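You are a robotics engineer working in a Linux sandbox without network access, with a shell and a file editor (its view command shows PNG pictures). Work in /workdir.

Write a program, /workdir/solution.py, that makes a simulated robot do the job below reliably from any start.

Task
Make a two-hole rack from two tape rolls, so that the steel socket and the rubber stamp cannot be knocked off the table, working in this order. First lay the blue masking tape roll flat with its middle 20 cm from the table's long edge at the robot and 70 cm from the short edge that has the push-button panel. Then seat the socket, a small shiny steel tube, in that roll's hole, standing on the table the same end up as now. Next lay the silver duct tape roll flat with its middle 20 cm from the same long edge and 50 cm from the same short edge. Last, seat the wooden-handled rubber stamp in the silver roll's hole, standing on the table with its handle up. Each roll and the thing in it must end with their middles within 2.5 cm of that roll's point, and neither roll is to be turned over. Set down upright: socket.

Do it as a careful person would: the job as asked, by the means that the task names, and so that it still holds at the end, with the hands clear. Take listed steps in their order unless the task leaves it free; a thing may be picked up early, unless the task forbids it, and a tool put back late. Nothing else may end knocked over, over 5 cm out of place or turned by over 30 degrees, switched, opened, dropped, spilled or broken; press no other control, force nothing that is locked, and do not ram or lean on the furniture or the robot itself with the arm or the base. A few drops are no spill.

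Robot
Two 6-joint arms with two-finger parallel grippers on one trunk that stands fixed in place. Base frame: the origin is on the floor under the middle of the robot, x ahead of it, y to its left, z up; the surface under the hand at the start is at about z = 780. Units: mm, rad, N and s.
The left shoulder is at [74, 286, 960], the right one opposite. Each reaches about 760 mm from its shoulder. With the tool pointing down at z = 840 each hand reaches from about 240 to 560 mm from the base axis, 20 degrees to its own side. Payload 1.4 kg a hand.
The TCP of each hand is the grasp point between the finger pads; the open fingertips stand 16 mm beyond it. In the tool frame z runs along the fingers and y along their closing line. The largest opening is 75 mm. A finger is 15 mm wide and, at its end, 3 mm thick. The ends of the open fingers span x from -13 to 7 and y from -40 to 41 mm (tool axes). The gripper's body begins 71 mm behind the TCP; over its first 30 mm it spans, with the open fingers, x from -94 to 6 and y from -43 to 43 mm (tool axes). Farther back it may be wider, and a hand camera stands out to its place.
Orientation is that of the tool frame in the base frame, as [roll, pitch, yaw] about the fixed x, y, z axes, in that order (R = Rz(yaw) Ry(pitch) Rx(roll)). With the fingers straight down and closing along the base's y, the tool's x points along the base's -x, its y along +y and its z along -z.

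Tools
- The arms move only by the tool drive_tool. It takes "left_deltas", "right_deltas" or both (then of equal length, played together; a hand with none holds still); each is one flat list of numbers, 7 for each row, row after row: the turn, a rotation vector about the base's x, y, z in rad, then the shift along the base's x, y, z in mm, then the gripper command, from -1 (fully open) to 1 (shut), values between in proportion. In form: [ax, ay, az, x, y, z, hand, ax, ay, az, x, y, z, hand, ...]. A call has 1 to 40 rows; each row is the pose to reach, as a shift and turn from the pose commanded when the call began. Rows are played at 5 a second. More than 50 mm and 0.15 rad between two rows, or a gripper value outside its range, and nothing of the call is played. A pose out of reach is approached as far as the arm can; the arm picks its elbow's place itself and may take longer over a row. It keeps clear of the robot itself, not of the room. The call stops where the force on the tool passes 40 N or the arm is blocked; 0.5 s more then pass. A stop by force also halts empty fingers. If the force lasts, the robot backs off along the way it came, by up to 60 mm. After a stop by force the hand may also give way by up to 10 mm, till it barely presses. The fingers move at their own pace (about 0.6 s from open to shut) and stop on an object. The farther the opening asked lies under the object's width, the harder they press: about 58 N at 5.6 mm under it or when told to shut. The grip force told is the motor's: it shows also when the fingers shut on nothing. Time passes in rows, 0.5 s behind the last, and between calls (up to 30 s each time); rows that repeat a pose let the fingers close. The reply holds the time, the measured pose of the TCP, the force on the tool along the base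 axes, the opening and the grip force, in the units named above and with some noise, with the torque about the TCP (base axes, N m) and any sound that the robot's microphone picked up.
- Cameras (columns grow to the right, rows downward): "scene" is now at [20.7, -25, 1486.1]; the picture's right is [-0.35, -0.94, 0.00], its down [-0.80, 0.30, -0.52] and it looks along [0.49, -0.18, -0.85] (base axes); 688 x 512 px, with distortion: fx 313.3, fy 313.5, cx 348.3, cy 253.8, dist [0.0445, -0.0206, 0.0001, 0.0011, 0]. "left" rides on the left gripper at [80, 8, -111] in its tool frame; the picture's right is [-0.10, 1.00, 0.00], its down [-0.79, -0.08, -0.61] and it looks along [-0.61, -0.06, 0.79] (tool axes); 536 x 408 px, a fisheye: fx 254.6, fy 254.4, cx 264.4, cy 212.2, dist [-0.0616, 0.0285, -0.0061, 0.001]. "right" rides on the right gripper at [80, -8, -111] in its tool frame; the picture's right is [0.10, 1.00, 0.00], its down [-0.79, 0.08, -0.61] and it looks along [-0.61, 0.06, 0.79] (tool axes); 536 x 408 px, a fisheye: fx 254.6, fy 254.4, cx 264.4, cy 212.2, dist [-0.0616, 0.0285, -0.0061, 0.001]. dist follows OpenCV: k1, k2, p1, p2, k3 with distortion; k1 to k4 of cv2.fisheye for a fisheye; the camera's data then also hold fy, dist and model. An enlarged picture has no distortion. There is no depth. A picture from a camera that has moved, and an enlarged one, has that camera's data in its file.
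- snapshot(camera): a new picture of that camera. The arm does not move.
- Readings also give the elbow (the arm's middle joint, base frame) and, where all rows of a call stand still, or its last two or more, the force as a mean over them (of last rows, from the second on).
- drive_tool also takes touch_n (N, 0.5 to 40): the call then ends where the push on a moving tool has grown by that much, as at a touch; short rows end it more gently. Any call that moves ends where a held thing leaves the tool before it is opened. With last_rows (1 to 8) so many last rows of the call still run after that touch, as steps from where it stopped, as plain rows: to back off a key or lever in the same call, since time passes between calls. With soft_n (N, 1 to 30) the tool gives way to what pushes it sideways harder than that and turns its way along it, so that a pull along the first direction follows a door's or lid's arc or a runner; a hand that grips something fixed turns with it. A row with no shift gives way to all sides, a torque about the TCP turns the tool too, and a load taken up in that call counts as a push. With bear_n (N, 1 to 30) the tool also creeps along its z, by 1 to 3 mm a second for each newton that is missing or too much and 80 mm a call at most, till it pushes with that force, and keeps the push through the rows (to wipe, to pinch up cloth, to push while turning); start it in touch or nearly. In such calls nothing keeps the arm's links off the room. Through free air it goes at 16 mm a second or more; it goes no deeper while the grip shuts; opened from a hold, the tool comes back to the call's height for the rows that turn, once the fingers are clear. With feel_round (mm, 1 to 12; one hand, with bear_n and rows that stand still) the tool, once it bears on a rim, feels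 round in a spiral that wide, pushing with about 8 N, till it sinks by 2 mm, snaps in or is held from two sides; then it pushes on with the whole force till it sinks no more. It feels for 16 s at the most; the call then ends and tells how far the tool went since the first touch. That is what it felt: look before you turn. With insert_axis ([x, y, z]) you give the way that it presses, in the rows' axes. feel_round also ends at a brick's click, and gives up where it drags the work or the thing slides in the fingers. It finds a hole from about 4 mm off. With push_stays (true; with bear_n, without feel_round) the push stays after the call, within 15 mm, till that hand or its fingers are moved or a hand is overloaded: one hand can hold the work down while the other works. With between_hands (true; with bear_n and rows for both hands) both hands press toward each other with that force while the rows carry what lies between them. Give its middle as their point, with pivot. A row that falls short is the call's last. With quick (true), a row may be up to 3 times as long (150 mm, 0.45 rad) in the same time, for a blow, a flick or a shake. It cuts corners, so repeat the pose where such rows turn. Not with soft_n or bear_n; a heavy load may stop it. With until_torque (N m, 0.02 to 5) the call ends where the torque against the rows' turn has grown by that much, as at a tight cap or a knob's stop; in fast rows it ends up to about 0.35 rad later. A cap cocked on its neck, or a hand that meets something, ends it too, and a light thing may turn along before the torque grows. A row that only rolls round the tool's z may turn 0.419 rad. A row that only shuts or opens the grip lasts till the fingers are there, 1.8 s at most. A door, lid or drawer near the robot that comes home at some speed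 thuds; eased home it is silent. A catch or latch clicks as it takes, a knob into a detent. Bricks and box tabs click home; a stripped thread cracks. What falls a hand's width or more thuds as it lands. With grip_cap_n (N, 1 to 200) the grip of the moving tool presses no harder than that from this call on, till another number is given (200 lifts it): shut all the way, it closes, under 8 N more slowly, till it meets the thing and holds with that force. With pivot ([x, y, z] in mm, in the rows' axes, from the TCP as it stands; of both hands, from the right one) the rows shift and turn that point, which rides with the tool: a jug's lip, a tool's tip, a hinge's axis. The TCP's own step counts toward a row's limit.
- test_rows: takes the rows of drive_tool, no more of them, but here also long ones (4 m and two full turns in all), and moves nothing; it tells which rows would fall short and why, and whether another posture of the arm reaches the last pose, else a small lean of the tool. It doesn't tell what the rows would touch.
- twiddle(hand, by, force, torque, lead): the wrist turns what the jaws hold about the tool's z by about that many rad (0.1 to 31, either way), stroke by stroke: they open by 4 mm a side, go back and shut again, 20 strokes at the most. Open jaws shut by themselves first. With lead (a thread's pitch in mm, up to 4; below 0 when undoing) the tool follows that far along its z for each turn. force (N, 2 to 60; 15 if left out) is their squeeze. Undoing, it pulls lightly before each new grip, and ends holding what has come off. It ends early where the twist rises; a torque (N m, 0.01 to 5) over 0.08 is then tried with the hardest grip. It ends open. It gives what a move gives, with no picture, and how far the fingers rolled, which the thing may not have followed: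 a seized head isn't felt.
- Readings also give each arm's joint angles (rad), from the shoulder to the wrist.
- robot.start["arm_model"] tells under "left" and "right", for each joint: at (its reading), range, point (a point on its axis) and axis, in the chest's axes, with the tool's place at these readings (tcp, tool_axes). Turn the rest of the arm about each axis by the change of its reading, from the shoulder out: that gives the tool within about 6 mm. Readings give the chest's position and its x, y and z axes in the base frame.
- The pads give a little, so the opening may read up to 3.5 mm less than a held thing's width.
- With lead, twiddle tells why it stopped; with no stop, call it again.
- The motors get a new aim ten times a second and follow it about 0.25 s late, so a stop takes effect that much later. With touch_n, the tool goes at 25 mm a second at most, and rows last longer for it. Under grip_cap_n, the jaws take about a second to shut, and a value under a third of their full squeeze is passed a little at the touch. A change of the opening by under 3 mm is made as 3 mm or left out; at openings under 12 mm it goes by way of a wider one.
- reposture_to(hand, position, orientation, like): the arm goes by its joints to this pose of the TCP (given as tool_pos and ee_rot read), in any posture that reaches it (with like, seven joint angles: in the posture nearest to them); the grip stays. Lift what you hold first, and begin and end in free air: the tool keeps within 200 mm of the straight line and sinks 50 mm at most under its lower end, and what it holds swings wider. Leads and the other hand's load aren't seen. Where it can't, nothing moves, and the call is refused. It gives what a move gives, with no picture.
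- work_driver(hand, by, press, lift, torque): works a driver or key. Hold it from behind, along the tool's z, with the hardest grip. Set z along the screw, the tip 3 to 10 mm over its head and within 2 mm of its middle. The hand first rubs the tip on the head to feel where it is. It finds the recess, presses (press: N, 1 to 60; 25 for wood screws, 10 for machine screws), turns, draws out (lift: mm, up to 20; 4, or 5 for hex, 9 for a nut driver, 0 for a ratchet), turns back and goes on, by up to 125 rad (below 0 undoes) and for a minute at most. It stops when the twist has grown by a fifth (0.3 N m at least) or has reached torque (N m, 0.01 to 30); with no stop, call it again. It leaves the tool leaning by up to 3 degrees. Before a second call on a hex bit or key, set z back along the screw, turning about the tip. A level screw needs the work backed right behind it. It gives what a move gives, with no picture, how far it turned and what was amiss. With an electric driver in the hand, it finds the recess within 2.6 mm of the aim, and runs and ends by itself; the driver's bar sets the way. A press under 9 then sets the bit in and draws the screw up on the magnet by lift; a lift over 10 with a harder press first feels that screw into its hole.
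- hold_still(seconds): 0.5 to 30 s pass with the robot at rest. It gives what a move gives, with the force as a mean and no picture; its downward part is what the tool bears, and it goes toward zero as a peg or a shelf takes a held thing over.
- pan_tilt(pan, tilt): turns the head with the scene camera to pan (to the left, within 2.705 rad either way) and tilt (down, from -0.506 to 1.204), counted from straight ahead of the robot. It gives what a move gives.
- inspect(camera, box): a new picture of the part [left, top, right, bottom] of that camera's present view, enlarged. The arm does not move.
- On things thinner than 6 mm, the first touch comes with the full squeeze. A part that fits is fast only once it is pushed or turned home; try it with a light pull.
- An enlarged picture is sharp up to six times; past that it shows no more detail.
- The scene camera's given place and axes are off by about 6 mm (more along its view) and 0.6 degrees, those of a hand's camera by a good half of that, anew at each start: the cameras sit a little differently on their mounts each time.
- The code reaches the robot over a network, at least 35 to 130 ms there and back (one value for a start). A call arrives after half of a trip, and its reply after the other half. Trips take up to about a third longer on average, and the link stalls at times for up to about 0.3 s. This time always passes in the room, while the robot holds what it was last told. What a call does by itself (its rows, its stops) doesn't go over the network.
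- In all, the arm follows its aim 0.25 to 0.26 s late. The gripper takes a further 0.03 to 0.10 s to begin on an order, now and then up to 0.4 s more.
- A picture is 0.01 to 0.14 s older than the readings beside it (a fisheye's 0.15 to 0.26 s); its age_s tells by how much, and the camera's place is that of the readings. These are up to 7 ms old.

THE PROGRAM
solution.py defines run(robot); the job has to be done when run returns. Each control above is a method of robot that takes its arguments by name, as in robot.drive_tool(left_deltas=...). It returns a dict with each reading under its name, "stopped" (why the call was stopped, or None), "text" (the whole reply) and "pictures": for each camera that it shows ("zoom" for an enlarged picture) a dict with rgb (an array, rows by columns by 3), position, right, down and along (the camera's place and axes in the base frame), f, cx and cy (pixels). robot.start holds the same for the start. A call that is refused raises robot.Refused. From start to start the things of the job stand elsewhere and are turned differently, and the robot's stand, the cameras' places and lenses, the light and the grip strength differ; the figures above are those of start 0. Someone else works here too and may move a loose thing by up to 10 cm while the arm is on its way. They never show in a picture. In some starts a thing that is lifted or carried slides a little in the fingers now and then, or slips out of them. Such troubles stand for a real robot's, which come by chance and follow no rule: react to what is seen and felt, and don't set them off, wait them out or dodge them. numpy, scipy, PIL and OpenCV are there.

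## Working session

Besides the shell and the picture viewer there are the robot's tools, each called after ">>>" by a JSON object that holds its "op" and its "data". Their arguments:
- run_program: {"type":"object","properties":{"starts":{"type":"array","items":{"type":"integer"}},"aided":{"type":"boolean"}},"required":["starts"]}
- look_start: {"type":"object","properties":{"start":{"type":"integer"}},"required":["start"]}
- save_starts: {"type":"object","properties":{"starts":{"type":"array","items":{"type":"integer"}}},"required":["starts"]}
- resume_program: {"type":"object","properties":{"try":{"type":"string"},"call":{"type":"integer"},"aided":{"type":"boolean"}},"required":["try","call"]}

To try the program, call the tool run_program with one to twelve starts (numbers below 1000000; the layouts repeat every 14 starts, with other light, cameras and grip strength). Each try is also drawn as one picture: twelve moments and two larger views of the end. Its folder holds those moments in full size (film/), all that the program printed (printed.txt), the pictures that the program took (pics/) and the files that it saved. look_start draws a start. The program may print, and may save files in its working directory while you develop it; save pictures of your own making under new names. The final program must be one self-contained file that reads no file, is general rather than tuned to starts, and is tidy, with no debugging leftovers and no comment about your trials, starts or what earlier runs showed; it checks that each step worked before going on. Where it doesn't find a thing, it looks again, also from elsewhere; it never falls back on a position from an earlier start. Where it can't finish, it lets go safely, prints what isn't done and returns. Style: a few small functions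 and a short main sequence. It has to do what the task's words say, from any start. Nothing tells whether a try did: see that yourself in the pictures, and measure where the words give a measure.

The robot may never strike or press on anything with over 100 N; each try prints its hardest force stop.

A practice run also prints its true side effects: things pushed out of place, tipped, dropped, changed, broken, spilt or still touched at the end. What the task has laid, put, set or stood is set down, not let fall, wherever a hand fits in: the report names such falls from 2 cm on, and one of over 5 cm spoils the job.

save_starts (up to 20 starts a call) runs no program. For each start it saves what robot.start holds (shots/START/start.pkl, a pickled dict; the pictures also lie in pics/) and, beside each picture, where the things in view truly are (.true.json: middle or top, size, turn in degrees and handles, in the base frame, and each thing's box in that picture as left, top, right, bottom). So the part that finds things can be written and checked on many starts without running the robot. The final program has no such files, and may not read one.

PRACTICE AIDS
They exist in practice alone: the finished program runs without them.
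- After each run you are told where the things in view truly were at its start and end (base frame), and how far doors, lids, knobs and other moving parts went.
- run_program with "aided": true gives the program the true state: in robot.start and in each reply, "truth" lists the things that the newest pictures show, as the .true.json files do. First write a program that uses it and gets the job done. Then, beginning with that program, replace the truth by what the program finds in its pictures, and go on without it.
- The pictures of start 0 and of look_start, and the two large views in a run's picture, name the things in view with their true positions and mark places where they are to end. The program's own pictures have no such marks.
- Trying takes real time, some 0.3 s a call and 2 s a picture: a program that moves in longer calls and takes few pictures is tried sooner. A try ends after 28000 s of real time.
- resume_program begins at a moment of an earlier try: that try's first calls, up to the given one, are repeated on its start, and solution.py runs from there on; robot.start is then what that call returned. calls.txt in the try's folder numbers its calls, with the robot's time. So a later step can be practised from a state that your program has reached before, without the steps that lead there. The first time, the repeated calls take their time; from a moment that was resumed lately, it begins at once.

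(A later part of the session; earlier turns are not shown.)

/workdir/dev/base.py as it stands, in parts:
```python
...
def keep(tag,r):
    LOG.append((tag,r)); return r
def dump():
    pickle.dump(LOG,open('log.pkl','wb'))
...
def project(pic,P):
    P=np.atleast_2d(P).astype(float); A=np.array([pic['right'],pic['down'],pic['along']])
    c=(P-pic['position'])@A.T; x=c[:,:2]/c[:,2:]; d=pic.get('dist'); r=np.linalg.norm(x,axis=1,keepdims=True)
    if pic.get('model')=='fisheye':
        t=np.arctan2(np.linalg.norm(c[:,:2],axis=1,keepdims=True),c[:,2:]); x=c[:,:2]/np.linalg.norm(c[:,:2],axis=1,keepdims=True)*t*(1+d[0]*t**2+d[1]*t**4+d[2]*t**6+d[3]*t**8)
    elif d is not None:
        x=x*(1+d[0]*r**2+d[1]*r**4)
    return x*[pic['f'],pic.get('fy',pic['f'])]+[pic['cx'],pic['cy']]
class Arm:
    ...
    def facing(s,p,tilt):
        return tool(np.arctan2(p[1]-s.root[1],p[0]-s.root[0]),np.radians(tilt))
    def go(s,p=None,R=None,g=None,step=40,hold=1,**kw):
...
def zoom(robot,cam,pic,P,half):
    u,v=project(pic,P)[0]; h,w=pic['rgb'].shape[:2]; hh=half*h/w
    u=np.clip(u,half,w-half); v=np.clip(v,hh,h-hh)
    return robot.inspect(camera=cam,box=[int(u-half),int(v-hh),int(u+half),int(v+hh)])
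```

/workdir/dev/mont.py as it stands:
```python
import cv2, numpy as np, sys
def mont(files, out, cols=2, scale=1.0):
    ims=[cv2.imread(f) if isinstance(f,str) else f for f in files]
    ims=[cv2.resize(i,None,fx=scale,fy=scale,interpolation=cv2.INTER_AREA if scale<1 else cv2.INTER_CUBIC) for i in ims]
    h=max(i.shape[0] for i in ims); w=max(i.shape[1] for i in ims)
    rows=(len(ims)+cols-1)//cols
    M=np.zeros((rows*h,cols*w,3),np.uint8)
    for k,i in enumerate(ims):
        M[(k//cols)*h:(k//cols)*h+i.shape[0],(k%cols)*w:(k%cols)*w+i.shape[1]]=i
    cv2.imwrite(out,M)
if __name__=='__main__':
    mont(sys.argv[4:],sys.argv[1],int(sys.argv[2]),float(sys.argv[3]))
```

View /workdir/dev/m1.png

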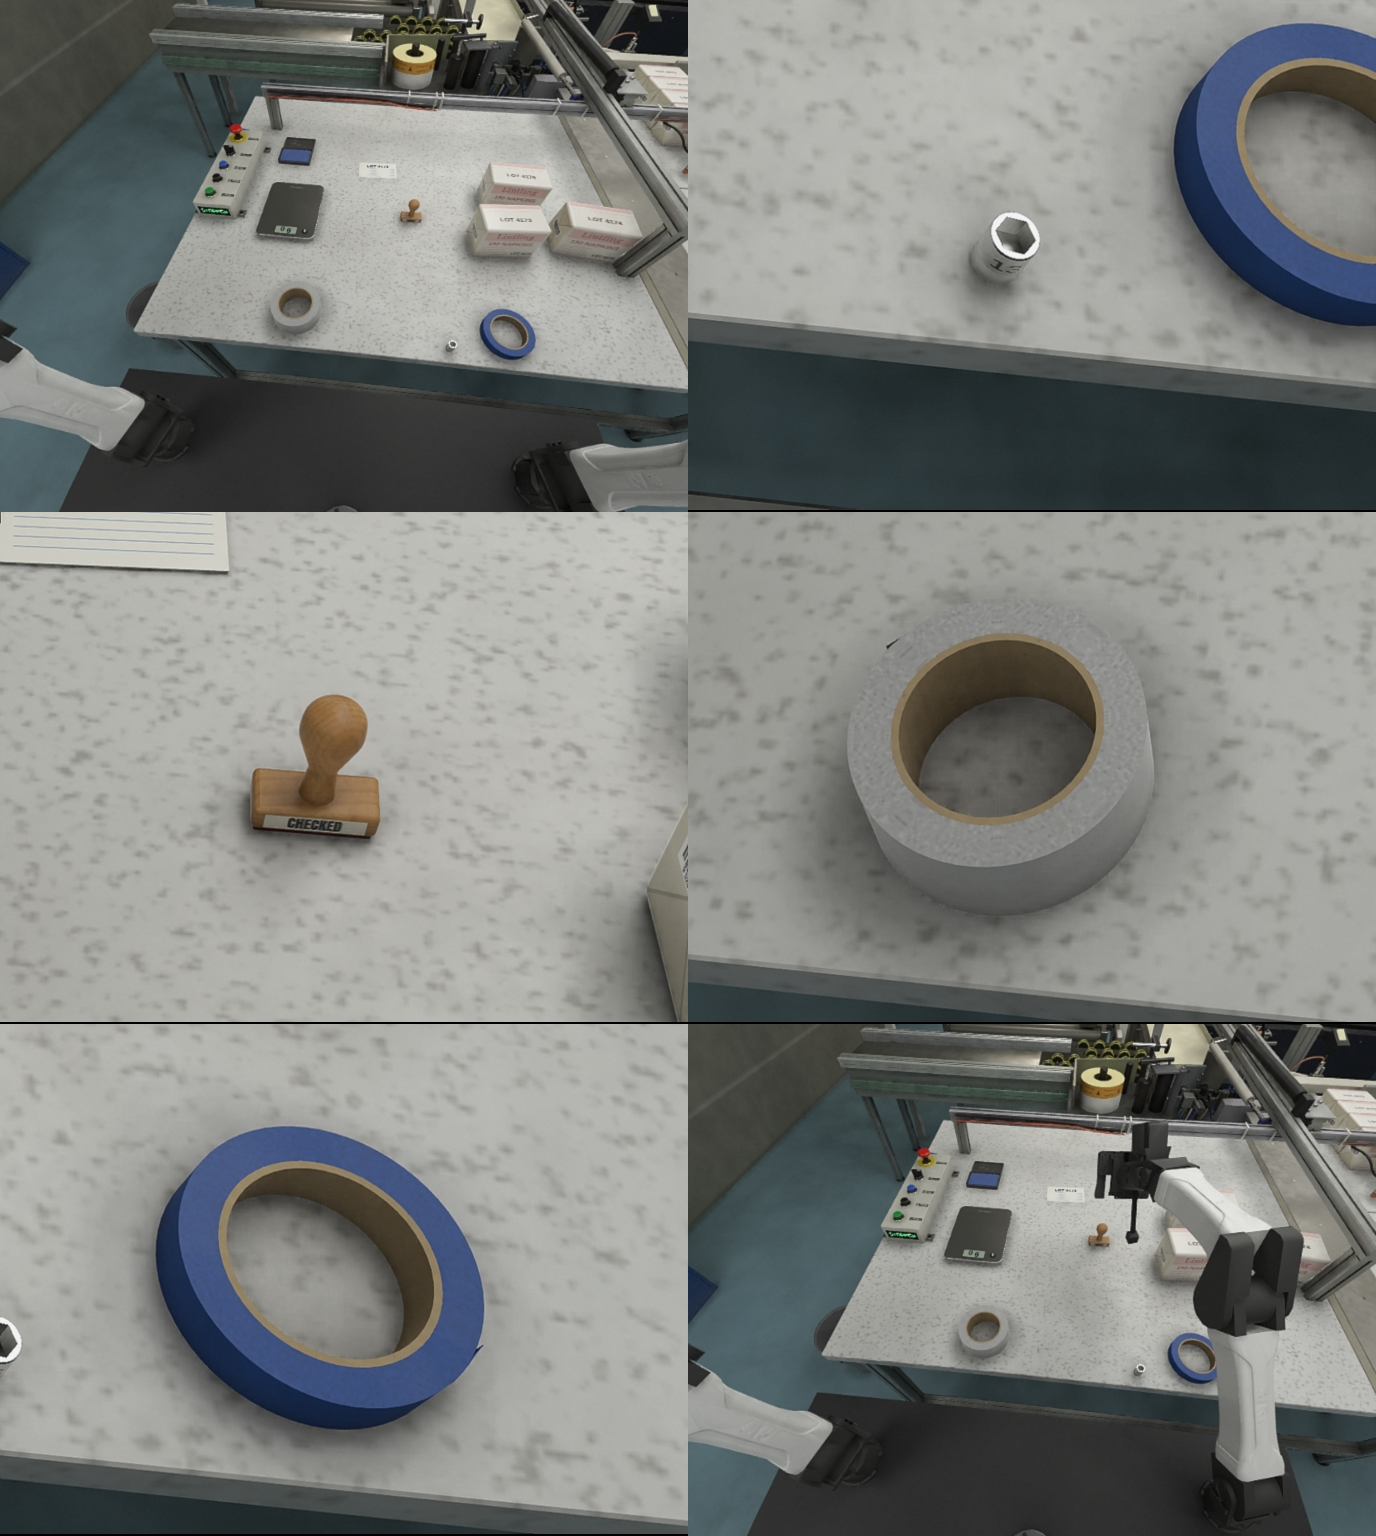

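View /workdir/dev/m2.png

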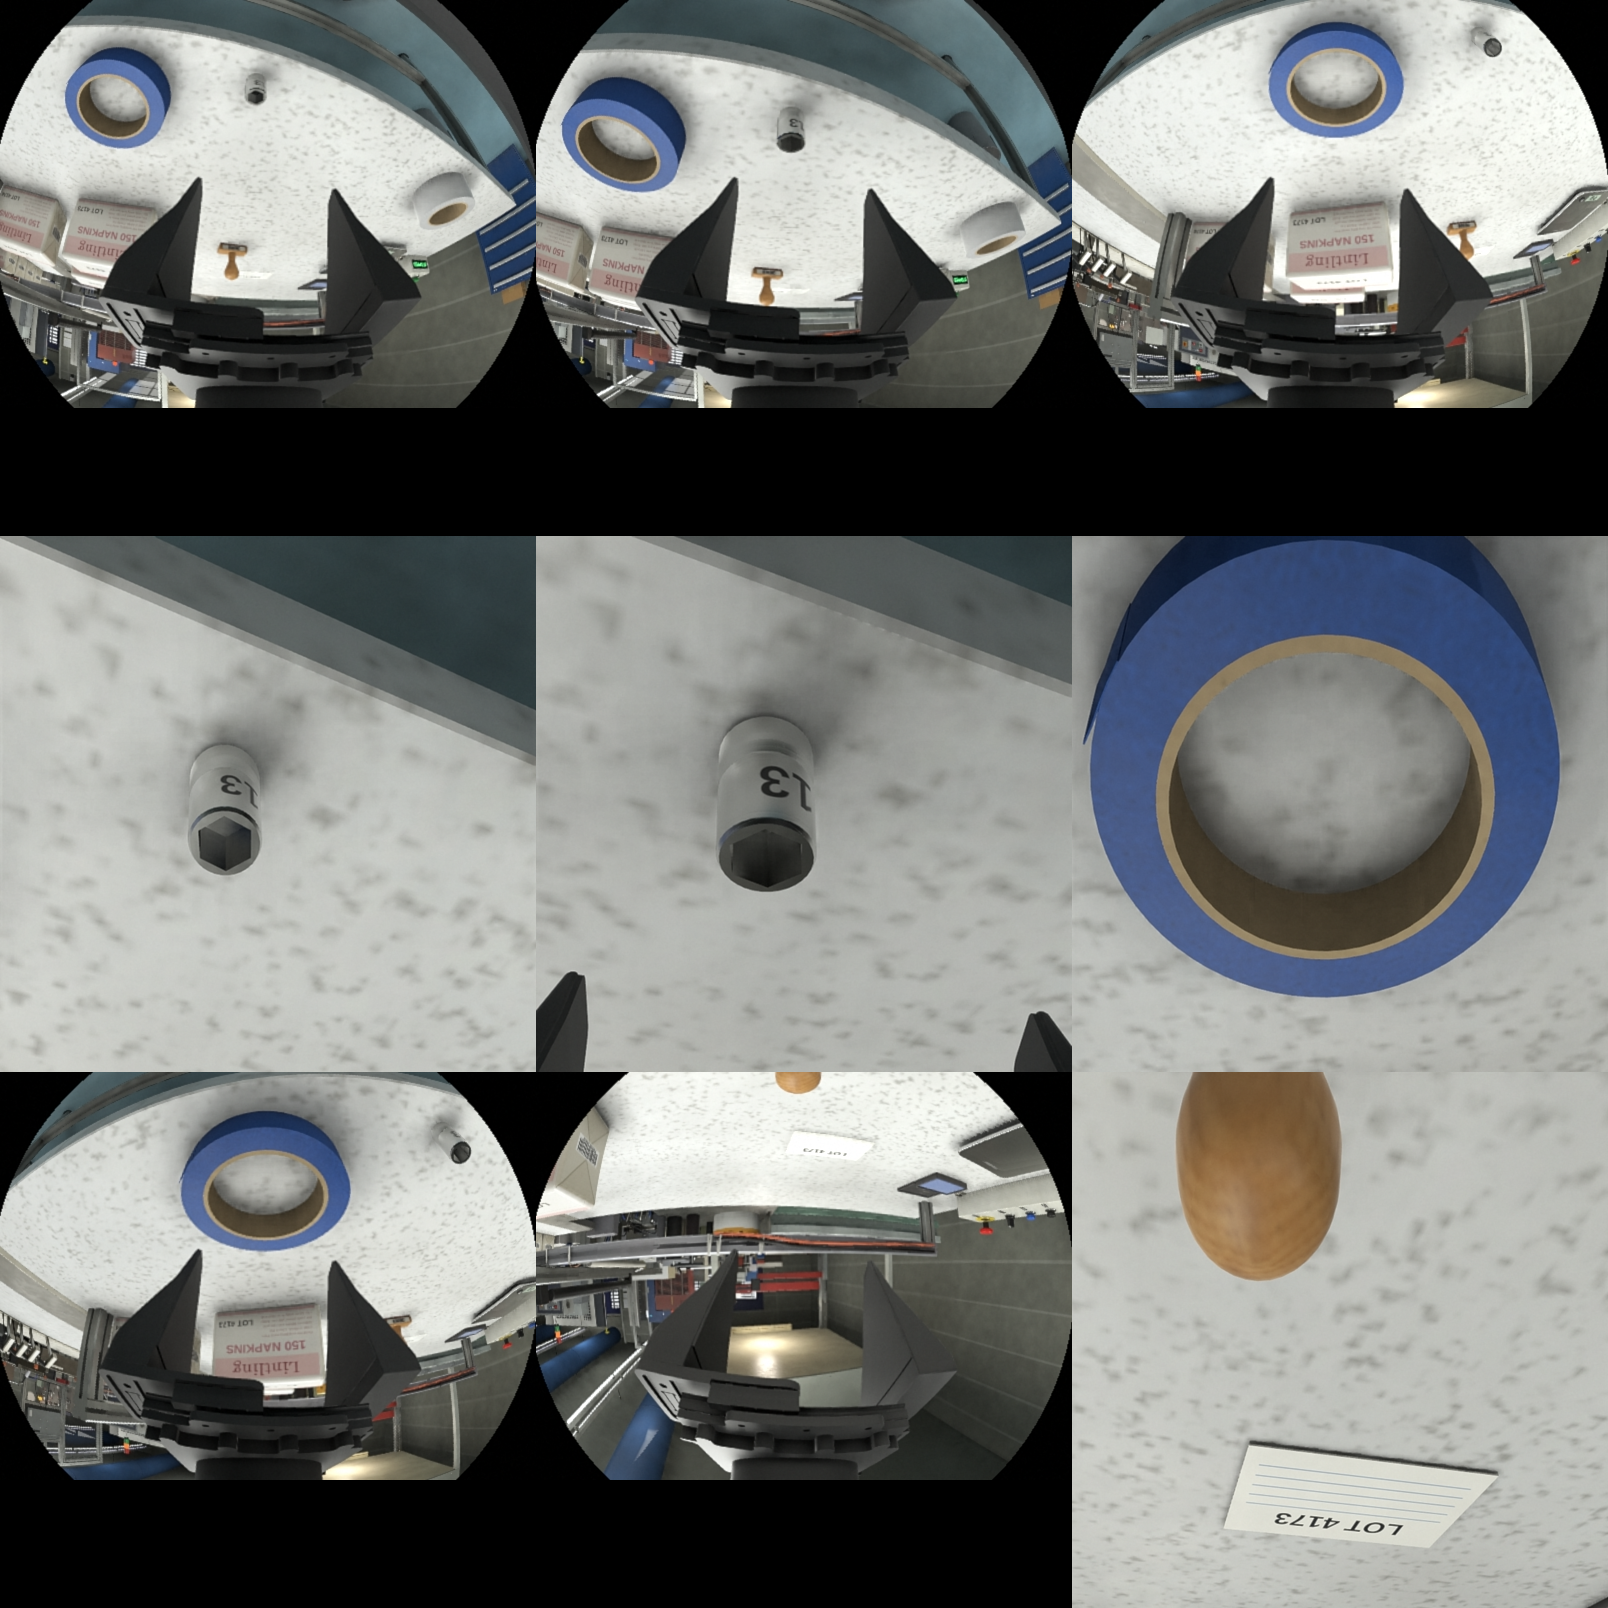

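```bash
cd /workdir; cat > dev/e2.py <<'E'
def run(robot):
    keep('start',robot.start)
    L,R=Arm(robot,'left'),Arm(robot,'right')
    p=[150,600,1020]; L.go([300,300,1020]); r=L.go(p,L.facing(p,10))
    p=[150,-560,1020]; R.go([300,-300,1020]); R.go(p,R.facing(p,10))
    robot.pan_tilt(pan=0.0,tilt=0.92)
    r=keep('scene',robot.snapshot(camera='scene'))
    sc=r['pictures']['scene']; T={t['name']:t for t in r['truth']}
    for x in (400,720):
        for y in (300,0,-300):
            keep('tile',zoom(robot,'scene',sc,[x,y,780],110))
    for n in ['socket','rubber stamp','duct tape','masking tape']:
        z=keep('zoom '+n,zoom(robot,'scene',sc,T[n]['centre'],57))
    for A,n,tilt in [(R,'masking tape',25),(R,'socket',35),(R,'rubber stamp',58),(L,'duct tape',25),(L,'rubber stamp',58)]:
        c=np.array(T[n]['centre']); c[2]=T[n]['foot_top_z'][1]
        if np.linalg.norm(c[:2]-A.root)>715: continue
        Q=A.facing(c,tilt)
        A.go([*A.p[:2],1000])
        A.go([*(c-Q[:,2]*90)[:2],1000],Q)
        for back in (90,35):
            A.go(c-Q[:,2]*back,Q)
            r=keep('hand '+n,robot.snapshot(camera=A.side)); r['read']=A.r
            keep('handzoom '+n,zoom(robot,A.side,r['pictures'][A.side],c,130))
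        keep('scene '+n,zoom(robot,'scene',sc,A.p-Q[:,2]*50,90))
        A.go([*A.p[:2],1000])
        if n=='rubber stamp':
            p=[150,560*(1 if A is L else -1),1020]; A.go([400,p[1]/2,1020],A.facing([400,p[1]/2],20)); A.go(p,A.facing(p,10))
    dump()
E
cat dev/base.py dev/e2.py > solution.py
```

```text
(no output)
```

>>> {"op": "run_program", "data": {"starts": [2,5,10,13], "aided": true}}

```text
start 2: the program ran to its end; ended at 63 s after 70 calls; force stops 0; side effects: none; picture: runs/004_start2/film.png
truly, at the start (base frame, mm): masking tape middle [361.0, -100.0, 792.0], turned 110.0 degrees; white table front strip top [385.0, -300.0, 780.0], turned -90.0 degrees; socket middle [326.0, 15.0, 794.0], turned -157.0 degrees; duct tape middle [353.0, 147.0, 804.0], turned 64.0 degrees; rubber stamp middle [612.0, -8.0, 819.0], turned -90.0 degrees; white box middle [610.0, -204.0, 837.0], turned -86.0 degrees; kitchen scale middle [670.0, 280.0, 789.0], turned -90.0 degrees
truly, at the end (base frame, mm): masking tape middle [361.0, -100.0, 792.0], turned 110.0 degrees; white table front strip top [385.0, -300.0, 780.0], turned -90.0 degrees; socket middle [326.0, 15.0, 794.0], turned -157.0 degrees; duct tape middle [353.0, 147.0, 804.0], turned 64.0 degrees; rubber stamp middle [612.0, -8.0, 819.0], turned -90.0 degrees
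truly, parts that move: belt start button slides from 0 (shut) to 4 (open) mm: -0 at the start, -0 to -0 on the way, -0 at the end; kitchen scale tare button slides from 0 (shut) to 2 (open) mm: -0 at the start, -0 to -0 on the way, -0 at the end; belt stop button slides from 0 (shut) to 4 (open) mm: -0 at the start, -0 to -0 on the way, -0 at the end
[-3.75 -2.66  0.03] [-0.35  0.2  -0.11] F [-3.2, -3.3, 1.8] w 74.9 0.1 None []
right t 27.8 cmd [ 313.05   -0.34 1000.  ] err [ 0.05 -0.96 -6.8 ] [-0.66  0.46 -0.11] F [-0.6, 0.0, -3.3] w 74.9 0.1 None []
right t 28.8 cmd [ 313.05   -0.34 1000.  ] err [ 0.05 -0.96 -6.8 ] [-0.66  0.46 -0.11] F [-0.1, 0.7, -2.3] w 74.9 0.0 None []
right t 30.7 cmd [ 544.53  -43.69 1000.  ] err [-3.73  0.39 -0.4 ] [-0.37  0.14  0.5 ] F [-6.4, -3.4, -1.7] w 74.9 0.1 None []
right t 32.1 cmd [544.53 -43.69 905.69] err [0.87 2.79 7.51] [ 0.07 -0.79  0.34] F [-0.1, 0.7, 1.5] w 74.9 0.1 None []
right t 33.4 cmd [585.76 -21.88 876.55] err [-2.56  1.38  4.45] [-0.1  -0.49  0.29] F [-4.4, -1.4, 0.6] w 74.9 0.2 None []
right t 35.1 cmd [ 585.76  -21.88 1000.  ] err [ -0.66   1.08 -11.3 ] [-0.65  0.65  0.33] F [-0.5, -0.3, -2.3] w 74.9 0.1 None []
right t 37.5 cmd [ 400. -280. 1020.] err [ 1.3  1.2 -2.7] [-0.23  0.56 -0.19] F [2.7, -0.3, 0.7] w 74.9 0.0 None []
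right t 40.4 cmd [ 150. -560. 1020.] err [ 0.2  1.8 -0.4] [-0.27 -0.19  0.01] F [-1.3, 5.1, -4.4] w 74.9 0.0 None []
left t 41.4 cmd [ 150.  600. 1000.] err [-0.3  0.4  0.6] [ 0.01  0.33 -0.22] F [-1.3, 2.4, 2.2] w 74.9 0.1 None []
left t 45.1 cmd [ 319.28  164.61 1000.  ] err [-2.08  2.09 -0.5 ] [0.01 0.21 0.34] F [1.3, 0.0, 1.5] w 74.9 0.0 None []
left t 46.5 cmd [319.28 164.61 909.57] err [ 1.32 -0.61  3.63] [-0.26 -0.55  0.16] F [-0.4, 0.3, 2.3] w 74.9 0.1 None []
left t 48.0 cmd [339.89 153.85 859.72] err [ 1.61 -1.15  4.18] [-0.34 -0.7   0.16] F [0.2, -0.1, 2.7] w 74.9 0.1 None []
left t 49.8 cmd [ 339.89  153.85 1000.  ] err [-0.59  0.85 -7.  ] [0.42 0.77 0.1 ] F [-2.1, 0.9, -4.0] w 74.9 0.1 None []
left t 50.8 cmd [ 339.89  153.85 1000.  ] err [-0.69  0.65 -6.9 ] [0.42 0.77 0.1 ] F [0.8, 1.1, -2.5] w 74.9 0.1 None []
left t 52.9 cmd [ 545.35   29.19 1000.  ] err [-2.55  3.11  0.4 ] [0.05 0.32 0.48] F [-4.3, 3.6, -1.7] w 74.9 0.0 None []
left t 54.3 cmd [545.35  29.19 905.69] err [1.45 0.21 7.81] [-0.39 -0.49  0.48] F [1.7, -1.2, 1.5] w 74.9 0.1 None []
left t 55.6 cmd [586.08   6.46 876.55] err [0.02 1.44 5.65] [-0.47 -0.64  0.47] F [-8.0, 5.7, -0.1] w 74.9 0.1 None []
left t 57.4 cmd [ 586.08    6.46 1000.  ] err [  0.02   2.34 -10.7 ] [0.3  0.77 0.42] F [-0.7, -0.6, -2.3] w 74.9 0.0 None []
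left t 59.9 cmd [ 400.  280. 1020.] err [ 3.9 -1.2 -1.4] [ 0.19 -0.12 -0.03] F [3.9, -0.4, 1.9] w 74.9 0.1 None []
left t 62.9 cmd [ 150.  560. 1020.] err [ 0.6 -1.7 -0.4] [ 0.09 -0.01  0.01] F [-0.1, -3.9, -3.3] w 74.9 0.0 None []

start 5: the program ran to its end; ended at 50 s after 58 calls; force stops 0; side effects: none; picture: runs/004_start5/film.png
truly, at the start (base frame, mm): masking tape middle [507.0, -202.0, 792.0], turned 17.0 degrees; white table front strip top [485.0, -350.0, 780.0], turned -90.0 degrees; socket middle [488.0, -62.0, 794.0], turned -61.0 degrees; duct tape middle [461.0, 192.0, 804.0], turned 130.0 degrees; rubber stamp middle [697.0, -33.0, 819.0], turned -90.0 degrees
truly, at the end (base frame, mm): masking tape middle [507.0, -202.0, 792.0], turned 17.0 degrees; white table front strip top [485.0, -350.0, 780.0], turned -90.0 degrees; socket middle [488.0, -62.0, 794.0], turned -61.0 degrees; duct tape middle [461.0, 192.0, 804.0], turned 130.0 degrees; rubber stamp middle [697.0, -33.0, 819.0], turned -90.0 degrees; kitchen scale tare button middle [684.0, 175.0, 799.0], slid to -0.0 (shut 0.0, open 2.0); kitchen scale middle [770.0, 230.0, 789.0], turned -90.0 degrees; belt start button middle [760.0, 460.0, 851.0], slid to -0.0 (shut 0.0, open 4.0)
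truly, parts that move: kitchen scale tare button slides from 0 (shut) to 2 (open) mm: -0 at the start, -0 to -0 on the way, -0 at the end; belt start button slides from 0 (shut) to 4 (open) mm: -0 at the start, -0 to -0 on the way, -0 at the end
-0.36 -0.56] F [-7.9, -2.5, -4.6] w 74.9 0.1 None []
right t 17.7 cmd [ 469.85 -210.15  886.57] err [ 4.05 -0.35  5.53] [-0.08 -0.52 -0.44] F [3.5, 0.3, 2.0] w 74.9 0.1 None []
right t 19.1 cmd [ 492.55 -205.17  836.72] err [-3.15 -1.73  2.68] [-0.27  0.37 -0.33] F [-4.9, -1.5, 0.1] w 74.9 0.1 None []
right t 21.1 cmd [ 492.55 -205.17 1000.  ] err [-0.15 -1.03 -3.1 ] [-0.22  0.15 -0.39] F [-3.6, -1.2, -2.5] w 74.9 0.1 None []
right t 22.1 cmd [ 492.55 -205.17 1000.  ] err [-0.15 -1.03 -3.  ] [-0.2   0.04 -0.39] F [-3.0, -0.5, -1.9] w 74.9 0.1 None []
right t 23.7 cmd [ 442.88  -87.09 1000.  ] err [ 0.32  0.99 -4.3 ] [-0.29  0.88 -0.16] F [3.5, 2.5, 2.8] w 74.9 0.1 None []
right t 25.1 cmd [442.88 -87.09 881.72] err [0.82 1.49 5.38] [ 0.34 -0.28 -0.16] F [1.3, 0.2, 2.1] w 74.9 0.2 None []
right t 26.4 cmd [470.46 -71.76 836.67] err [-3.46 -1.14  2.93] [ 0.01  0.33 -0.16] F [-3.5, -3.1, 1.5] w 74.9 0.1 None []
right t 28.5 cmd [ 470.46  -71.76 1000.  ] err [-1.76 -0.14 -8.6 ] [-0.38  1.03 -0.05] F [-0.2, -1.6, -2.5] w 74.9 0.0 None []
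right t 29.5 cmd [ 470.46  -71.76 1000.  ] err [-1.76 -0.14 -8.4 ] [-0.38  1.03 -0.05] F [0.1, -1.3, -3.3] w 74.9 0.0 None []
right t 31.1 cmd [ 626.61  -62.5  1000.  ] err [-5.41 -1.5   0.8 ] [-0.11 -0.03  0.15] F [-3.1, -1.3, 0.1] w 74.9 0.1 None []
right t 32.5 cmd [626.61 -62.5  905.69] err [-1.91  0.3   8.21] [ 0.09 -0.5   0.15] F [-0.2, 0.8, 2.2] w 74.9 0.1 None []
right t 33.9 cmd [669.63 -44.47 876.55] err [-0.43  0.97  8.15] [ 0.3  -0.98  0.15] F [-6.9, -2.4, 1.1] w 74.9 0.0 None []
right t 35.8 cmd [ 669.63  -44.47 1000.  ] err [-0.13  0.87 10.1 ] [ 0.36 -1.13  0.15] F [0.5, -0.1, 0.7] w 74.9 0.0 None []
right t 38.4 cmd [ 400. -280. 1020.] err [ 2.4  1.8 -0.6] [-0.08 -0.12  0.02] F [4.2, 2.2, 2.2] w 74.9 0.0 None []
right t 41.4 cmd [ 150. -560. 1020.] err [-1.3  3.7 -0.2] [ 0.01 -0.45  0.07] F [-1.2, 4.1, -2.9] w 74.9 0.1 None []
left t 42.4 cmd [ 150.  600. 1000.] err [-1.1  1.4  1.2] [-0.21  0.39 -0.16] F [0.8, 3.6, 2.2] w 74.9 0.1 None []
left t 45.8 cmd [ 424.27  201.89 1000.  ] err [-1.17  2.81  0.  ] [-0.15  0.18  0.69] F [-4.0, 0.9, -1.5] w 74.9 0.1 None []
left t 47.2 cmd [424.27 201.89 909.57] err [2.13 1.61 3.63] [-0.34 -0.54  0.57] F [0.3, 0.8, 1.7] w 74.9 0.0 None []
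left t 48.5 cmd [446.72 195.85 859.72] err [1.48 1.55 3.78] [-0.35 -0.6   0.51] F [-0.8, -0.3, 1.9] w 74.9 0.1 None []
left t 50.4 cmd [ 446.72  195.85 1000.  ] err [-1.62  0.85 -7.3 ] [0.07 0.59 0.22] F [-1.5, 0.5, -2.8] w 74.9 0.2 None []

start 10: the program ran to its end; ended at 48 s after 58 calls; force stops 0; side effects: none; picture: runs/004_start10/film.png
truly, at the start (base frame, mm): masking tape middle [514.0, -192.0, 792.0], turned 128.0 degrees; white table front strip top [435.0, -250.0, 780.0], turned -90.0 degrees; socket middle [366.0, 82.0, 794.0], turned -76.0 degrees; duct tape middle [435.0, 291.0, 804.0], turned 90.0 degrees; rubber stamp middle [658.0, 127.0, 819.0], turned -90.0 degrees; kitchen scale tare button middle [634.0, 275.0, 799.0], slid to -0.0 (shut 0.0, open 2.0); white box middle [680.0, -308.0, 837.0], turned -97.0 degrees; kitchen scale middle [720.0, 330.0, 789.0], turned -90.0 degrees
truly, at the end (base frame, mm): masking tape middle [514.0, -192.0, 792.0], turned 128.0 degrees; white table front strip top [435.0, -250.0, 780.0], turned -90.0 degrees; socket middle [366.0, 82.0, 794.0], turned -76.0 degrees; duct tape middle [435.0, 291.0, 804.0], turned 90.0 degrees; rubber stamp middle [658.0, 127.0, 819.0], turned -90.0 degrees; white box middle [660.0, -88.0, 837.0], turned -86.0 degrees; kitchen scale tare button middle [634.0, 275.0, 799.0], slid to -0.0 (shut 0.0, open 2.0)
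truly, parts that move: kitchen scale tare button slides from 0 (shut) to 2 (open) mm: -0 at the start, -0 to -0 on the way, -0 at the end; belt start button slides from 0 (shut) to 4 (open) mm: -0 at the start, -0 to -0 on the way, -0 at the end; belt stop button slides from 0 (shut) to 4 (open) mm: -0 at the start, -0 to -0 on the way, -0 at the end
0.9] [ 0.02 -0.21 -0.41] F [-4.8, -1.4, -2.4] w 75.0 0.0 None []
right t 16.3 cmd [ 477.   -200.8   886.57] err [ 2.   -0.9   5.63] [ 0.17 -0.59 -0.33] F [0.1, 0.0, 3.0] w 75.0 0.0 None []
right t 17.5 cmd [ 499.61 -195.42  836.72] err [-3.21 -2.88  0.78] [-0.22  0.56 -0.32] F [-3.7, -1.2, 0.3] w 75.0 0.1 None []
right t 19.5 cmd [ 499.61 -195.42 1000.  ] err [ 0.09 -1.58 -2.8 ] [-0.18  0.39 -0.32] F [-2.1, -0.5, -1.6] w 75.0 0.1 None []
right t 20.4 cmd [ 499.61 -195.42 1000.  ] err [ 0.09 -1.48 -2.7 ] [-0.18  0.39 -0.32] F [-1.2, -1.4, -1.1] w 75.0 0.2 None []
right t 22.7 cmd [ 333.73   41.71 1000.  ] err [-3.23 -2.71 -0.2 ] [-0.29  0.45  0.01] F [-2.6, -2.7, -1.5] w 75.0 0.0 None []
right t 24.1 cmd [333.73  41.71 881.72] err [0.17 2.69 6.68] [ 0.56 -0.23 -0.1 ] F [0.3, 0.6, 2.2] w 75.0 0.1 None []
right t 25.3 cmd [353.45  66.33 836.67] err [-2.55 -1.03  2.73] [-0.07  0.27 -0.1 ] F [-4.0, -3.3, 1.5] w 75.0 0.0 None []
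right t 27.3 cmd [ 353.45   66.33 1000.  ] err [-0.65  1.47 -8.5 ] [-0.78  0.84  0.01] F [2.9, 3.9, 0.3] w 75.0 0.0 None []
left t 28.2 cmd [ 150.  600. 1000.] err [-0.6  0.1  1.1] [-0.03  0.22 -0.24] F [0.2, 1.5, 1.2] w 75.0 0.0 None []
left t 31.4 cmd [ 396.98  291.91 1000.  ] err [-3.18 -0.21 -0.8 ] [-0.28  0.48  0.23] F [-4.3, 0.0, -3.6] w 75.0 0.1 None []
left t 32.7 cmd [396.98 291.91 909.57] err [2.52 0.49 5.13] [-0.2  -0.49  0.11] F [0.3, 0.3, 1.5] w 75.0 0.0 None []
left t 33.9 cmd [420.21 291.35 859.72] err [ 1.99 -0.25  4.28] [-0.09 -0.38  0.04] F [-2.5, 0.7, 1.4] w 75.0 0.0 None []
left t 35.7 cmd [ 420.21  291.35 1000.  ] err [-0.91  0.05 -7.8 ] [-0.06  1.11  0.04] F [0.3, 0.7, -1.8] w 75.0 0.0 None []
left t 36.6 cmd [ 420.21  291.35 1000.  ] err [-0.81  0.05 -7.7 ] [-0.06  1.11  0.04] F [0.3, 0.3, -1.8] w 75.0 0.0 None []
left t 38.6 cmd [ 584.68  148.21 1000.  ] err [-2.88  3.69  1.  ] [0.1  0.29 0.49] F [-5.6, 1.9, -1.0] w 75.0 0.1 None []
left t 39.9 cmd [584.68 148.21 905.69] err [1.52 1.69 7.51] [-0.12 -0.48  0.49] F [-0.6, 0.9, 1.6] w 75.0 0.0 None []
left t 41.2 cmd [629.49 135.25 876.55] err [-0.19  2.55  6.05] [-0.22 -0.7   0.43] F [-5.2, 1.9, 0.7] w 75.0 0.1 None []
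left t 42.9 cmd [ 629.49  135.25 1000.  ] err [  0.71   2.15 -10.8 ] [0.22 0.85 0.32] F [0.1, 0.7, -2.5] w 75.0 0.0 None []
left t 45.0 cmd [ 400.  280. 1020.] err [ 3.1 -1.8 -1.4] [ 0.09  0.11 -0.13] F [4.4, -1.4, 1.9] w 75.0 0.1 None []
left t 47.9 cmd [ 150.  560. 1020.] err [ 0.9 -1.   0.5] [ 0.16 -0.15 -0.24] F [0.3, 1.1, 0.6] w 75.0 0.1 None []

start 13: the program ran to its end; ended at 66 s after 70 calls; force stops 0; side effects: none; picture: runs/004_start13/film.png
truly, at the start (base frame, mm): masking tape middle [439.0, -138.0, 792.0], turned -160.0 degrees; white table front strip top [435.0, -350.0, 780.0], turned -90.0 degrees; socket middle [413.0, 63.0, 794.0], turned -43.0 degrees; duct tape middle [531.0, 236.0, 804.0], turned 6.0 degrees; rubber stamp middle [660.0, 8.0, 819.0], turned -90.0 degrees; kitchen scale tare button middle [634.0, 175.0, 799.0], slid to -0.0 (shut 0.0, open 2.0); white box middle [660.0, -216.0, 837.0], turned -86.0 degrees
truly, at the end (base frame, mm): masking tape middle [439.0, -138.0, 792.0], turned -160.0 degrees; white table front strip top [435.0, -350.0, 780.0], turned -90.0 degrees; socket middle [413.0, 63.0, 794.0], turned -43.0 degrees; duct tape middle [502.0, 286.0, 804.0], turned 6.0 degrees; rubber stamp middle [660.0, 8.0, 819.0], turned -90.0 degrees
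truly, parts that move: kitchen scale tare button slides from 0 (shut) to 2 (open) mm: -0 at the start, -0 to -0 on the way, -0 at the end; belt start button slides from 0 (shut) to 4 (open) mm: -0 at the start, -0 to -0 on the way, -0 at the end; belt stop button slides from 0 (shut) to 4 (open) mm: -0 at the start, -0 to -0 on the way, -0 at the end; belt reset button slides from 0 (shut) to 4 (open) mm: -0 at the start, -0 to -0 on the way, -0 at the end; belt direction switch turns from 0 (shut) to 90 (open) degrees: 0 at the start, 0 to 0 on the way, 0 at the end
[-3.4  -3.31  2.03] [-0.23  0.33 -0.22] F [-4.3, -2.5, 0.3] w 74.9 0.0 None []
right t 29.2 cmd [ 399.     48.61 1000.  ] err [-0.2   0.69 -8.2 ] [-0.48  0.57  0.06] F [-0.1, -1.3, -1.1] w 74.9 0.1 None []
right t 30.3 cmd [ 399.     48.61 1000.  ] err [-0.1   0.69 -8.  ] [-0.48  0.57  0.06] F [-0.7, -0.5, -1.8] w 74.9 0.1 None []
right t 32.3 cmd [ 592.1   -26.86 1000.  ] err [-3.2  -0.54 -1.2 ] [-0.43  0.25  0.12] F [-2.0, -0.3, 0.6] w 74.9 0.1 None []
right t 33.7 cmd [592.1  -26.86 905.69] err [0.9  1.46 8.41] [ 0.05 -0.66  0.12] F [-0.2, 0.8, 2.0] w 74.9 0.2 None []
right t 35.2 cmd [633.59  -5.55 876.55] err [0.01 1.55 7.45] [ 0.08 -0.71  0.12] F [-5.7, -3.4, 1.2] w 74.9 0.0 None []
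right t 37.1 cmd [ 633.59   -5.55 1000.  ] err [ -1.39   0.05 -12.7 ] [-0.58  0.68  0.1 ] F [-5.7, -2.8, -3.0] w 74.9 0.0 None []
right t 39.9 cmd [ 400. -280. 1020.] err [ 3.2  1.5 -4.2] [ 0.09 -0.11 -0.38] F [4.0, -0.2, 1.9] w 74.9 0.0 None []
right t 42.9 cmd [ 150. -560. 1020.] err [1.1 2.1 0.6] [-0.01 -0.22  0.03] F [-0.9, 3.3, -2.5] w 74.9 0.0 None []
left t 43.9 cmd [ 150.  600. 1000.] err [-1.   0.7  0.2] [-0.17  0.14 -0.08] F [1.0, 1.4, 1.2] w 74.9 0.1 None []
left t 47.3 cmd [ 493.31  241.12 1000.  ] err [-0.91  2.78 -0.1 ] [-0.21 -0.18  0.45] F [-6.3, 0.7, -2.9] w 74.9 0.1 None []
left t 48.7 cmd [493.31 241.12 909.57] err [1.59 2.28 5.83] [-0.18 -0.71  0.5 ] F [0.6, -1.2, 1.7] w 74.9 0.0 None []
left t 50.1 cmd [516.34 237.99 859.72] err [-1.44  2.41  3.08] [-0.08  0.03  0.39] F [-1.7, 0.7, -0.1] w 74.9 0.1 None []
left t 52.0 cmd [ 516.34  237.99 1000.  ] err [-2.64  2.31 -8.4 ] [0.01 0.71 0.33] F [-1.0, 1.3, -1.8] w 74.9 0.1 None []
left t 53.1 cmd [ 516.34  237.99 1000.  ] err [-2.54  2.21 -8.2 ] [0.01 0.71 0.33] F [-1.1, 0.7, -1.9] w 74.9 0.1 None []
left t 55.1 cmd [ 591.37   41.4  1000.  ] err [1.03 1.4  7.7 ] [-0.7  -0.09  0.33] F [-3.1, 1.7, 0.7] w 74.9 0.0 None []
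left t 56.5 cmd [591.37  41.4  905.69] err [ 1.13  0.7  10.31] [-0.8  -0.3   0.32] F [0.5, -0.2, 1.5] w 74.9 0.1 None []
left t 58.0 cmd [633.31  20.99 876.55] err [0.79 0.71 8.05] [-0.84 -0.41  0.32] F [-5.3, 2.6, 0.1] w 74.9 0.0 None []
left t 59.9 cmd [ 633.31   20.99 1000.  ] err [ -0.01   0.11 -11.8 ] [-0.01  1.1   0.18] F [1.2, 0.3, -1.6] w 74.9 0.0 None []
left t 62.5 cmd [ 400.  280. 1020.] err [ 3.3 -0.1 -1.1] [ 0.08 -0.12  0.1 ] F [3.6, -0.6, 2.5] w 74.9 0.1 None []
left t 65.5 cmd [ 150.  560. 1020.] err [ 1.3 -1.4  1.2] [ 0.12 -0.26 -0.26] F [-0.6, -3.5, -3.2] w 74.9 0.1 None []
```

```bash
cd /workdir; cat > dev/vis.py <<'E'
import numpy as np, cv2, pickle
from scipy.spatial.transform import Rotation as Rot
from scipy.optimize import least_squares
np.set_printoptions(precision=2,suppress=True,linewidth=170)
TABLE=780.
def axes(pic):
    u,_,v=np.linalg.svd(np.array([pic['right'],pic['down'],pic['along']],float)); return u@v
def project(pic,P):
    c=(np.asarray(P,float)-pic['position'])@axes(pic).T
    r=np.maximum(np.linalg.norm(c[...,:2],axis=-1,keepdims=True),1e-9); d=pic.get('dist')
    if pic.get('model')=='fisheye':
        t=np.arctan2(r,c[...,2:]); s=t*np.polyval([d[3],d[2],d[1],d[0],1],t*t)
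    else:
        s=r/np.maximum(c[...,2:],1e-6)
        if d is not None: s=s*(1+d[0]*s**2+d[1]*s**4)
    return c[...,:2]/r*s*[pic['f'],pic.get('fy',pic['f'])]+[pic['cx'],pic['cy']]
def rays(pic,uv):
    x=(np.asarray(uv,float)-[pic['cx'],pic['cy']])/[pic['f'],pic.get('fy',pic['f'])]
    s=np.maximum(np.linalg.norm(x,axis=-1,keepdims=True),1e-9); t=s.copy(); d=pic.get('dist')
    if pic.get('model')=='fisheye':
        for _ in range(6): t=s/np.polyval([d[3],d[2],d[1],d[0],1],t*t)
    else:
        for _ in range(6 if d is not None else 0): t=s/(1+d[0]*t**2+d[1]*t**4)
        t=np.arctan(t)
    return np.concatenate([x/s*np.sin(t),np.cos(t)],-1)@axes(pic)
def on_plane(pic,uv,z=TABLE):
    d=rays(pic,uv); return pic['position']+d*((z-pic['position'][2])/np.minimum(d[...,2:],-1e-3))
def sample(img,uv):
    uv=uv.astype(np.float32); return cv2.remap(img,uv[...,0],uv[...,1],cv2.INTER_LINEAR)
X0,Y0=150,-600
GRID=np.dstack([*np.mgrid[X0:1000,Y0:650],np.full((1000-X0,650-Y0),TABLE)])
def table_map(tiles):
    out=np.zeros(GRID.shape,np.float32); W=np.zeros(GRID.shape[:2],np.float32)
    for t in tiles:
        uv=project(t,GRID); h,w=t['rgb'].shape[:2]
        wt=np.clip(np.minimum(np.minimum(uv[...,0]-2,w-3-uv[...,0]),np.minimum(uv[...,1]-2,h-3-uv[...,1])),0,60)
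        out+=sample(t['rgb'],uv)*wt[...,None]; W+=wt
    return (out/np.maximum(W,1e-6)[...,None]).astype(np.uint8)
def grain(rgb):
    g=np.log(rgb.astype(np.float32).mean(2)+20); return np.clip(cv2.GaussianBlur(g,(0,0),1.0)-cv2.GaussianBlur(g,(0,0),4),-.06,.06)
def moved(pic,x):
    R=Rot.from_rotvec(x[3:]/200).as_matrix()
    return dict(pic,position=pic['position']+x[:3],**{k:R@pic[k] for k in ('right','down','along')})
def register(pic,tmap,verbose=False):
    h,w=pic['rgb'].shape[:2]; px=np.dstack(np.meshgrid(np.arange(w),np.arange(h))); seen=grain(pic['rgb']); pic0=pic; H=16
    dark=cv2.blur((pic['rgb'].mean(2)<70).astype(np.float32),(2*H,2*H))
    x=np.zeros(6)
    for S in (45,8,3):
        P=on_plane(pic,px); exp=grain(sample(tmap,P[...,1::-1]-[Y0,X0]))
        far=np.linalg.norm(P-pic['position'],axis=2)
        A,B,Q=[],[],[]
        for v in range(H+3,h-H-3,16):
            for u in range(H+3,w-H-3,16):
                if dark[v,u]>.05 or far[v,u]>6*(pic['position'][2]-TABLE): continue
                v0,u0=max(0,v-H-S),max(0,u-H-S)
                m=cv2.matchTemplate(exp[v0:v+H+S,u0:u+H+S],seen[v-H:v+H,u-H:u+H],cv2.TM_CCOEFF_NORMED)
                _,best,_,(i,j)=cv2.minMaxLoc(m)
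                if best<.45 or not(0<i<m.shape[1]-1 and 0<j<m.shape[0]-1): continue
                sub=lambda a,b,c:(a-c)/(2*(a-2*b+c)-1e-9)
                A.append((u,v)); B.append((u0+i+H+sub(*m[j,i-1:i+2]),v0+j+H+sub(*m[j-1:j+2,i]))); Q.append(best)
        A=np.array(A,float); P=on_plane(pic,B)
        res=lambda x,k=slice(None):(project(moved(pic0,x),P[k])-A[k])
        if S>20:
            rng=np.random.default_rng(0); d=A-np.array(B)
            near=np.linalg.norm(d[:,None]-d[None],axis=2)<4+.08*np.linalg.norm(A[:,None]-A[None],axis=2)
            k=near[near.sum(1).argmax()]
        else: k=slice(None)
        x=least_squares(lambda x:np.r_[res(x,k).ravel(),x*.02],x,loss='cauchy',f_scale=1.0 if S<20 else 3).x
        e=np.linalg.norm(res(x),axis=1); pic=moved(pic0,x)
        if verbose: print('   ',S,len(A),(e<1.5).sum(),np.median(e).round(2),x[:3],np.degrees(x[3:]/200))
    return pic,x,(e<1.5).sum(),A[e<1.5]
E
cat > dev/t1.py <<'E'
import sys,time; sys.path.insert(0,'dev')
from vis import *
from mont import mont
for s in (2,5,10,13):
    L=pickle.load(open(f'runs/004_start{s}/log.pkl','rb'))
    tiles=[r['pictures']['zoom'] for t,r in L if t=='tile']
    M=table_map(tiles); cv2.imwrite(f'dev/map{s}.png',M[::-1,::-1,::-1]); ims=[]
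    for t,r in L:
        if t.startswith('hand '):
            (c,p),=r['pictures'].items(); t0=time.time()
            try: q,x,n,A=register(p,M)
            except Exception as e: print(e); continue
            rd=r['read']; tcp=np.array(rd[c+'_tool_pos']); R=Rot.from_rotvec(x[3:]/200).as_matrix()
            tcp2=q['position']+R@(tcp-p['position'])
            print(s,c,t[5:11],'n',n,'cam',x[:3],'rot',np.degrees(x[3:]/200),'tcp',tcp2-tcp,round(time.time()-t0,1))
            im=p['rgb'][...,::-1].copy()
            for a in A: cv2.circle(im,tuple(a.astype(int)),2,(0,0,255),-1)
            ims.append(im)
    mont(ims,f'dev/reg{s}.png',3,0.8)
E
python3 dev/t1.py
```

```text
2 right maskin n 147 cam [-9.02 -4.28 -0.49] rot [-1.08 -2.24  3.19] tcp [-10.66  -0.17   1.84] 1.5
2 right maskin n 178 cam [-9.2  -4.43  0.27] rot [-1.09 -2.25  3.28] tcp [-10.95  -0.2    2.6 ] 1.5
2 right socket n 88 cam [-5.71 -5.53 -1.03] rot [-1.1  -2.93  2.99] tcp [-9.07 -2.37  0.84] 0.9
2 right socket n 100 cam [-6.09 -5.64 -0.47] rot [-1.14 -2.87  3.13] tcp [-9.57 -2.42  1.21] 1.0
2 right rubber n 107 cam [-13.52  -5.62  -2.58] rot [-2.86 -2.69  1.89] tcp [-16.51  -1.24  -0.86] 0.9
2 right rubber n 128 cam [-14.11  -6.74  -1.65] rot [-2.89 -2.63  1.88] tcp [-17.04  -2.41  -0.08] 0.9
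2 left duct t n 154 cam [ 3.45 -2.2  -4.43] rot [ 3.51  0.77 -2.73] tcp [-0.43 -2.89 -9.62] 1.4
2 left duct t n 156 cam [ 3.48 -2.53 -3.8 ] rot [ 3.51  0.71 -2.73] tcp [-0.34 -3.3  -8.89] 1.6
2 left rubber n 141 cam [-0.5  -3.17 -6.23] rot [ 4.46  0.65 -1.02] tcp [ -1.72  -5.84 -13.28] 1.3
2 left rubber n 153 cam [-1.63 -3.14 -5.57] rot [ 4.43  0.57 -1.03] tcp [ -2.86  -5.86 -12.41] 1.1
5 right maskin n 242 cam [-5.72  9.35 -3.13] rot [-0.59  1.69 -1.1 ] tcp [-7.1   6.42 -6.89] 1.8
5 right maskin n 260 cam [-6.92  8.78 -2.44] rot [-0.64  1.91 -1.16] tcp [-8.62  5.69 -6.6 ] 1.8
5 right socket n 176 cam [-5.99  4.34 -4.3 ] rot [-1.03  1.68 -1.04] tcp [-6.1   1.51 -8.76] 1.6
5 right socket n 230 cam [-7.    4.26 -2.48] rot [-1.08  1.72 -0.98] tcp [-7.26  1.49 -7.05] 1.4
5 right rubber n 99 cam [-12.34   6.54  -5.2 ] rot [-0.49  2.37 -0.82] tcp [-11.17   4.83 -10.81] 1.0
5 right rubber n 109 cam [-13.4    5.84  -5.18] rot [-0.46  2.3  -0.76] tcp [-12.26   4.26 -10.61] 0.9
5 left duct t n 219 cam [-14.05  -4.     1.3 ] rot [ 2.34 -0.17 -0.6 ] tcp [-14.25  -2.55   0.11] 1.5
5 left duct t n 229 cam [-14.89  -3.82   2.13] rot [ 2.32 -0.18 -0.6 ] tcp [-15.08  -2.4    0.98] 1.5
10 right maskin n 232 cam [-8.27 10.94 -1.45] rot [-0.54 -0.81 -1.8 ] tcp [-6.32  6.66 -0.12] 1.5
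10 right maskin n 267 cam [-9.19 11.26 -0.63] rot [-0.65 -0.74 -1.74] tcp [-7.35  7.    0.5 ] 1.4
10 right socket n 159 cam [-11.42   6.27  -1.53] rot [-0.14 -0.77 -1.65] tcp [-7.82  3.98 -0.76] 1.2
10 right socket n 179 cam [-12.04   5.88  -1.26] rot [-0.17 -0.82 -1.55] tcp [-8.57  3.68 -0.48] 1.5
10 left duct t n 216 cam [-6.95 -3.63  7.66] rot [0.63 3.28 0.35] tcp [-10.79  -2.16   0.79] 1.5
10 left duct t n 245 cam [-7.39 -3.17  8.47] rot [0.65 3.2  0.41] tcp [-11.12  -1.56   1.75] 1.5
10 left rubber n 103 cam [-14.19   3.26  -1.81] rot [1.61 3.27 0.74] tcp [-13.22   4.74 -10.46] 1.0
10 left rubber n 127 cam [-14.94   3.96  -2.74] rot [1.61 3.34 0.7 ] tcp [-13.98   5.33 -11.53] 1.0
13 right maskin n 224 cam [-11.67  14.63   3.94] rot [ 0.07  0.18 -3.43] tcp [-8.85  8.13  3.65] 1.6
13 right maskin n 265 cam [-11.54  14.52   4.39] rot [-0.01  0.22 -3.36] tcp [-8.85  8.1   3.95] 1.8
13 right socket n 174 cam [-13.99   9.19   1.9 ] rot [ 0.02  0.67 -3.01] tcp [-9.46  4.58  0.9 ] 1.3
13 right socket n 221 cam [-13.81   8.8    1.83] rot [-0.08  0.59 -2.99] tcp [-9.3   4.17  0.79] 1.4
13 right rubber n 95 cam [-14.76  13.26  -1.  ] rot [ 1.26  1.28 -2.35] tcp [-11.79   8.13  -2.2 ] 0.9
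13 right rubber n 118 cam [-14.7   12.7   -1.35] rot [ 1.31  1.36 -2.34] tcp [-11.72   7.59  -2.65] 0.9
13 left duct t n 205 cam [-0.59  6.25 -0.76] rot [ 0.19 -0.96  0.74] tcp [0.77 8.01 1.17] 1.7
13 left duct t n 178 cam [-0.68  6.52 -1.08] rot [ 0.18 -1.    0.75] tcp [0.74 8.28 0.91] 1.6
13 left rubber n 95 cam [-2.58  5.42  1.79] rot [-0.17 -0.59  0.61] tcp [-2.02  6.73  3.23] 1.0
13 left rubber n 108 cam [-2.77  5.53  1.17] rot [-0.17 -0.58  0.52] tcp [-2.29  6.67  2.58] 1.0
```

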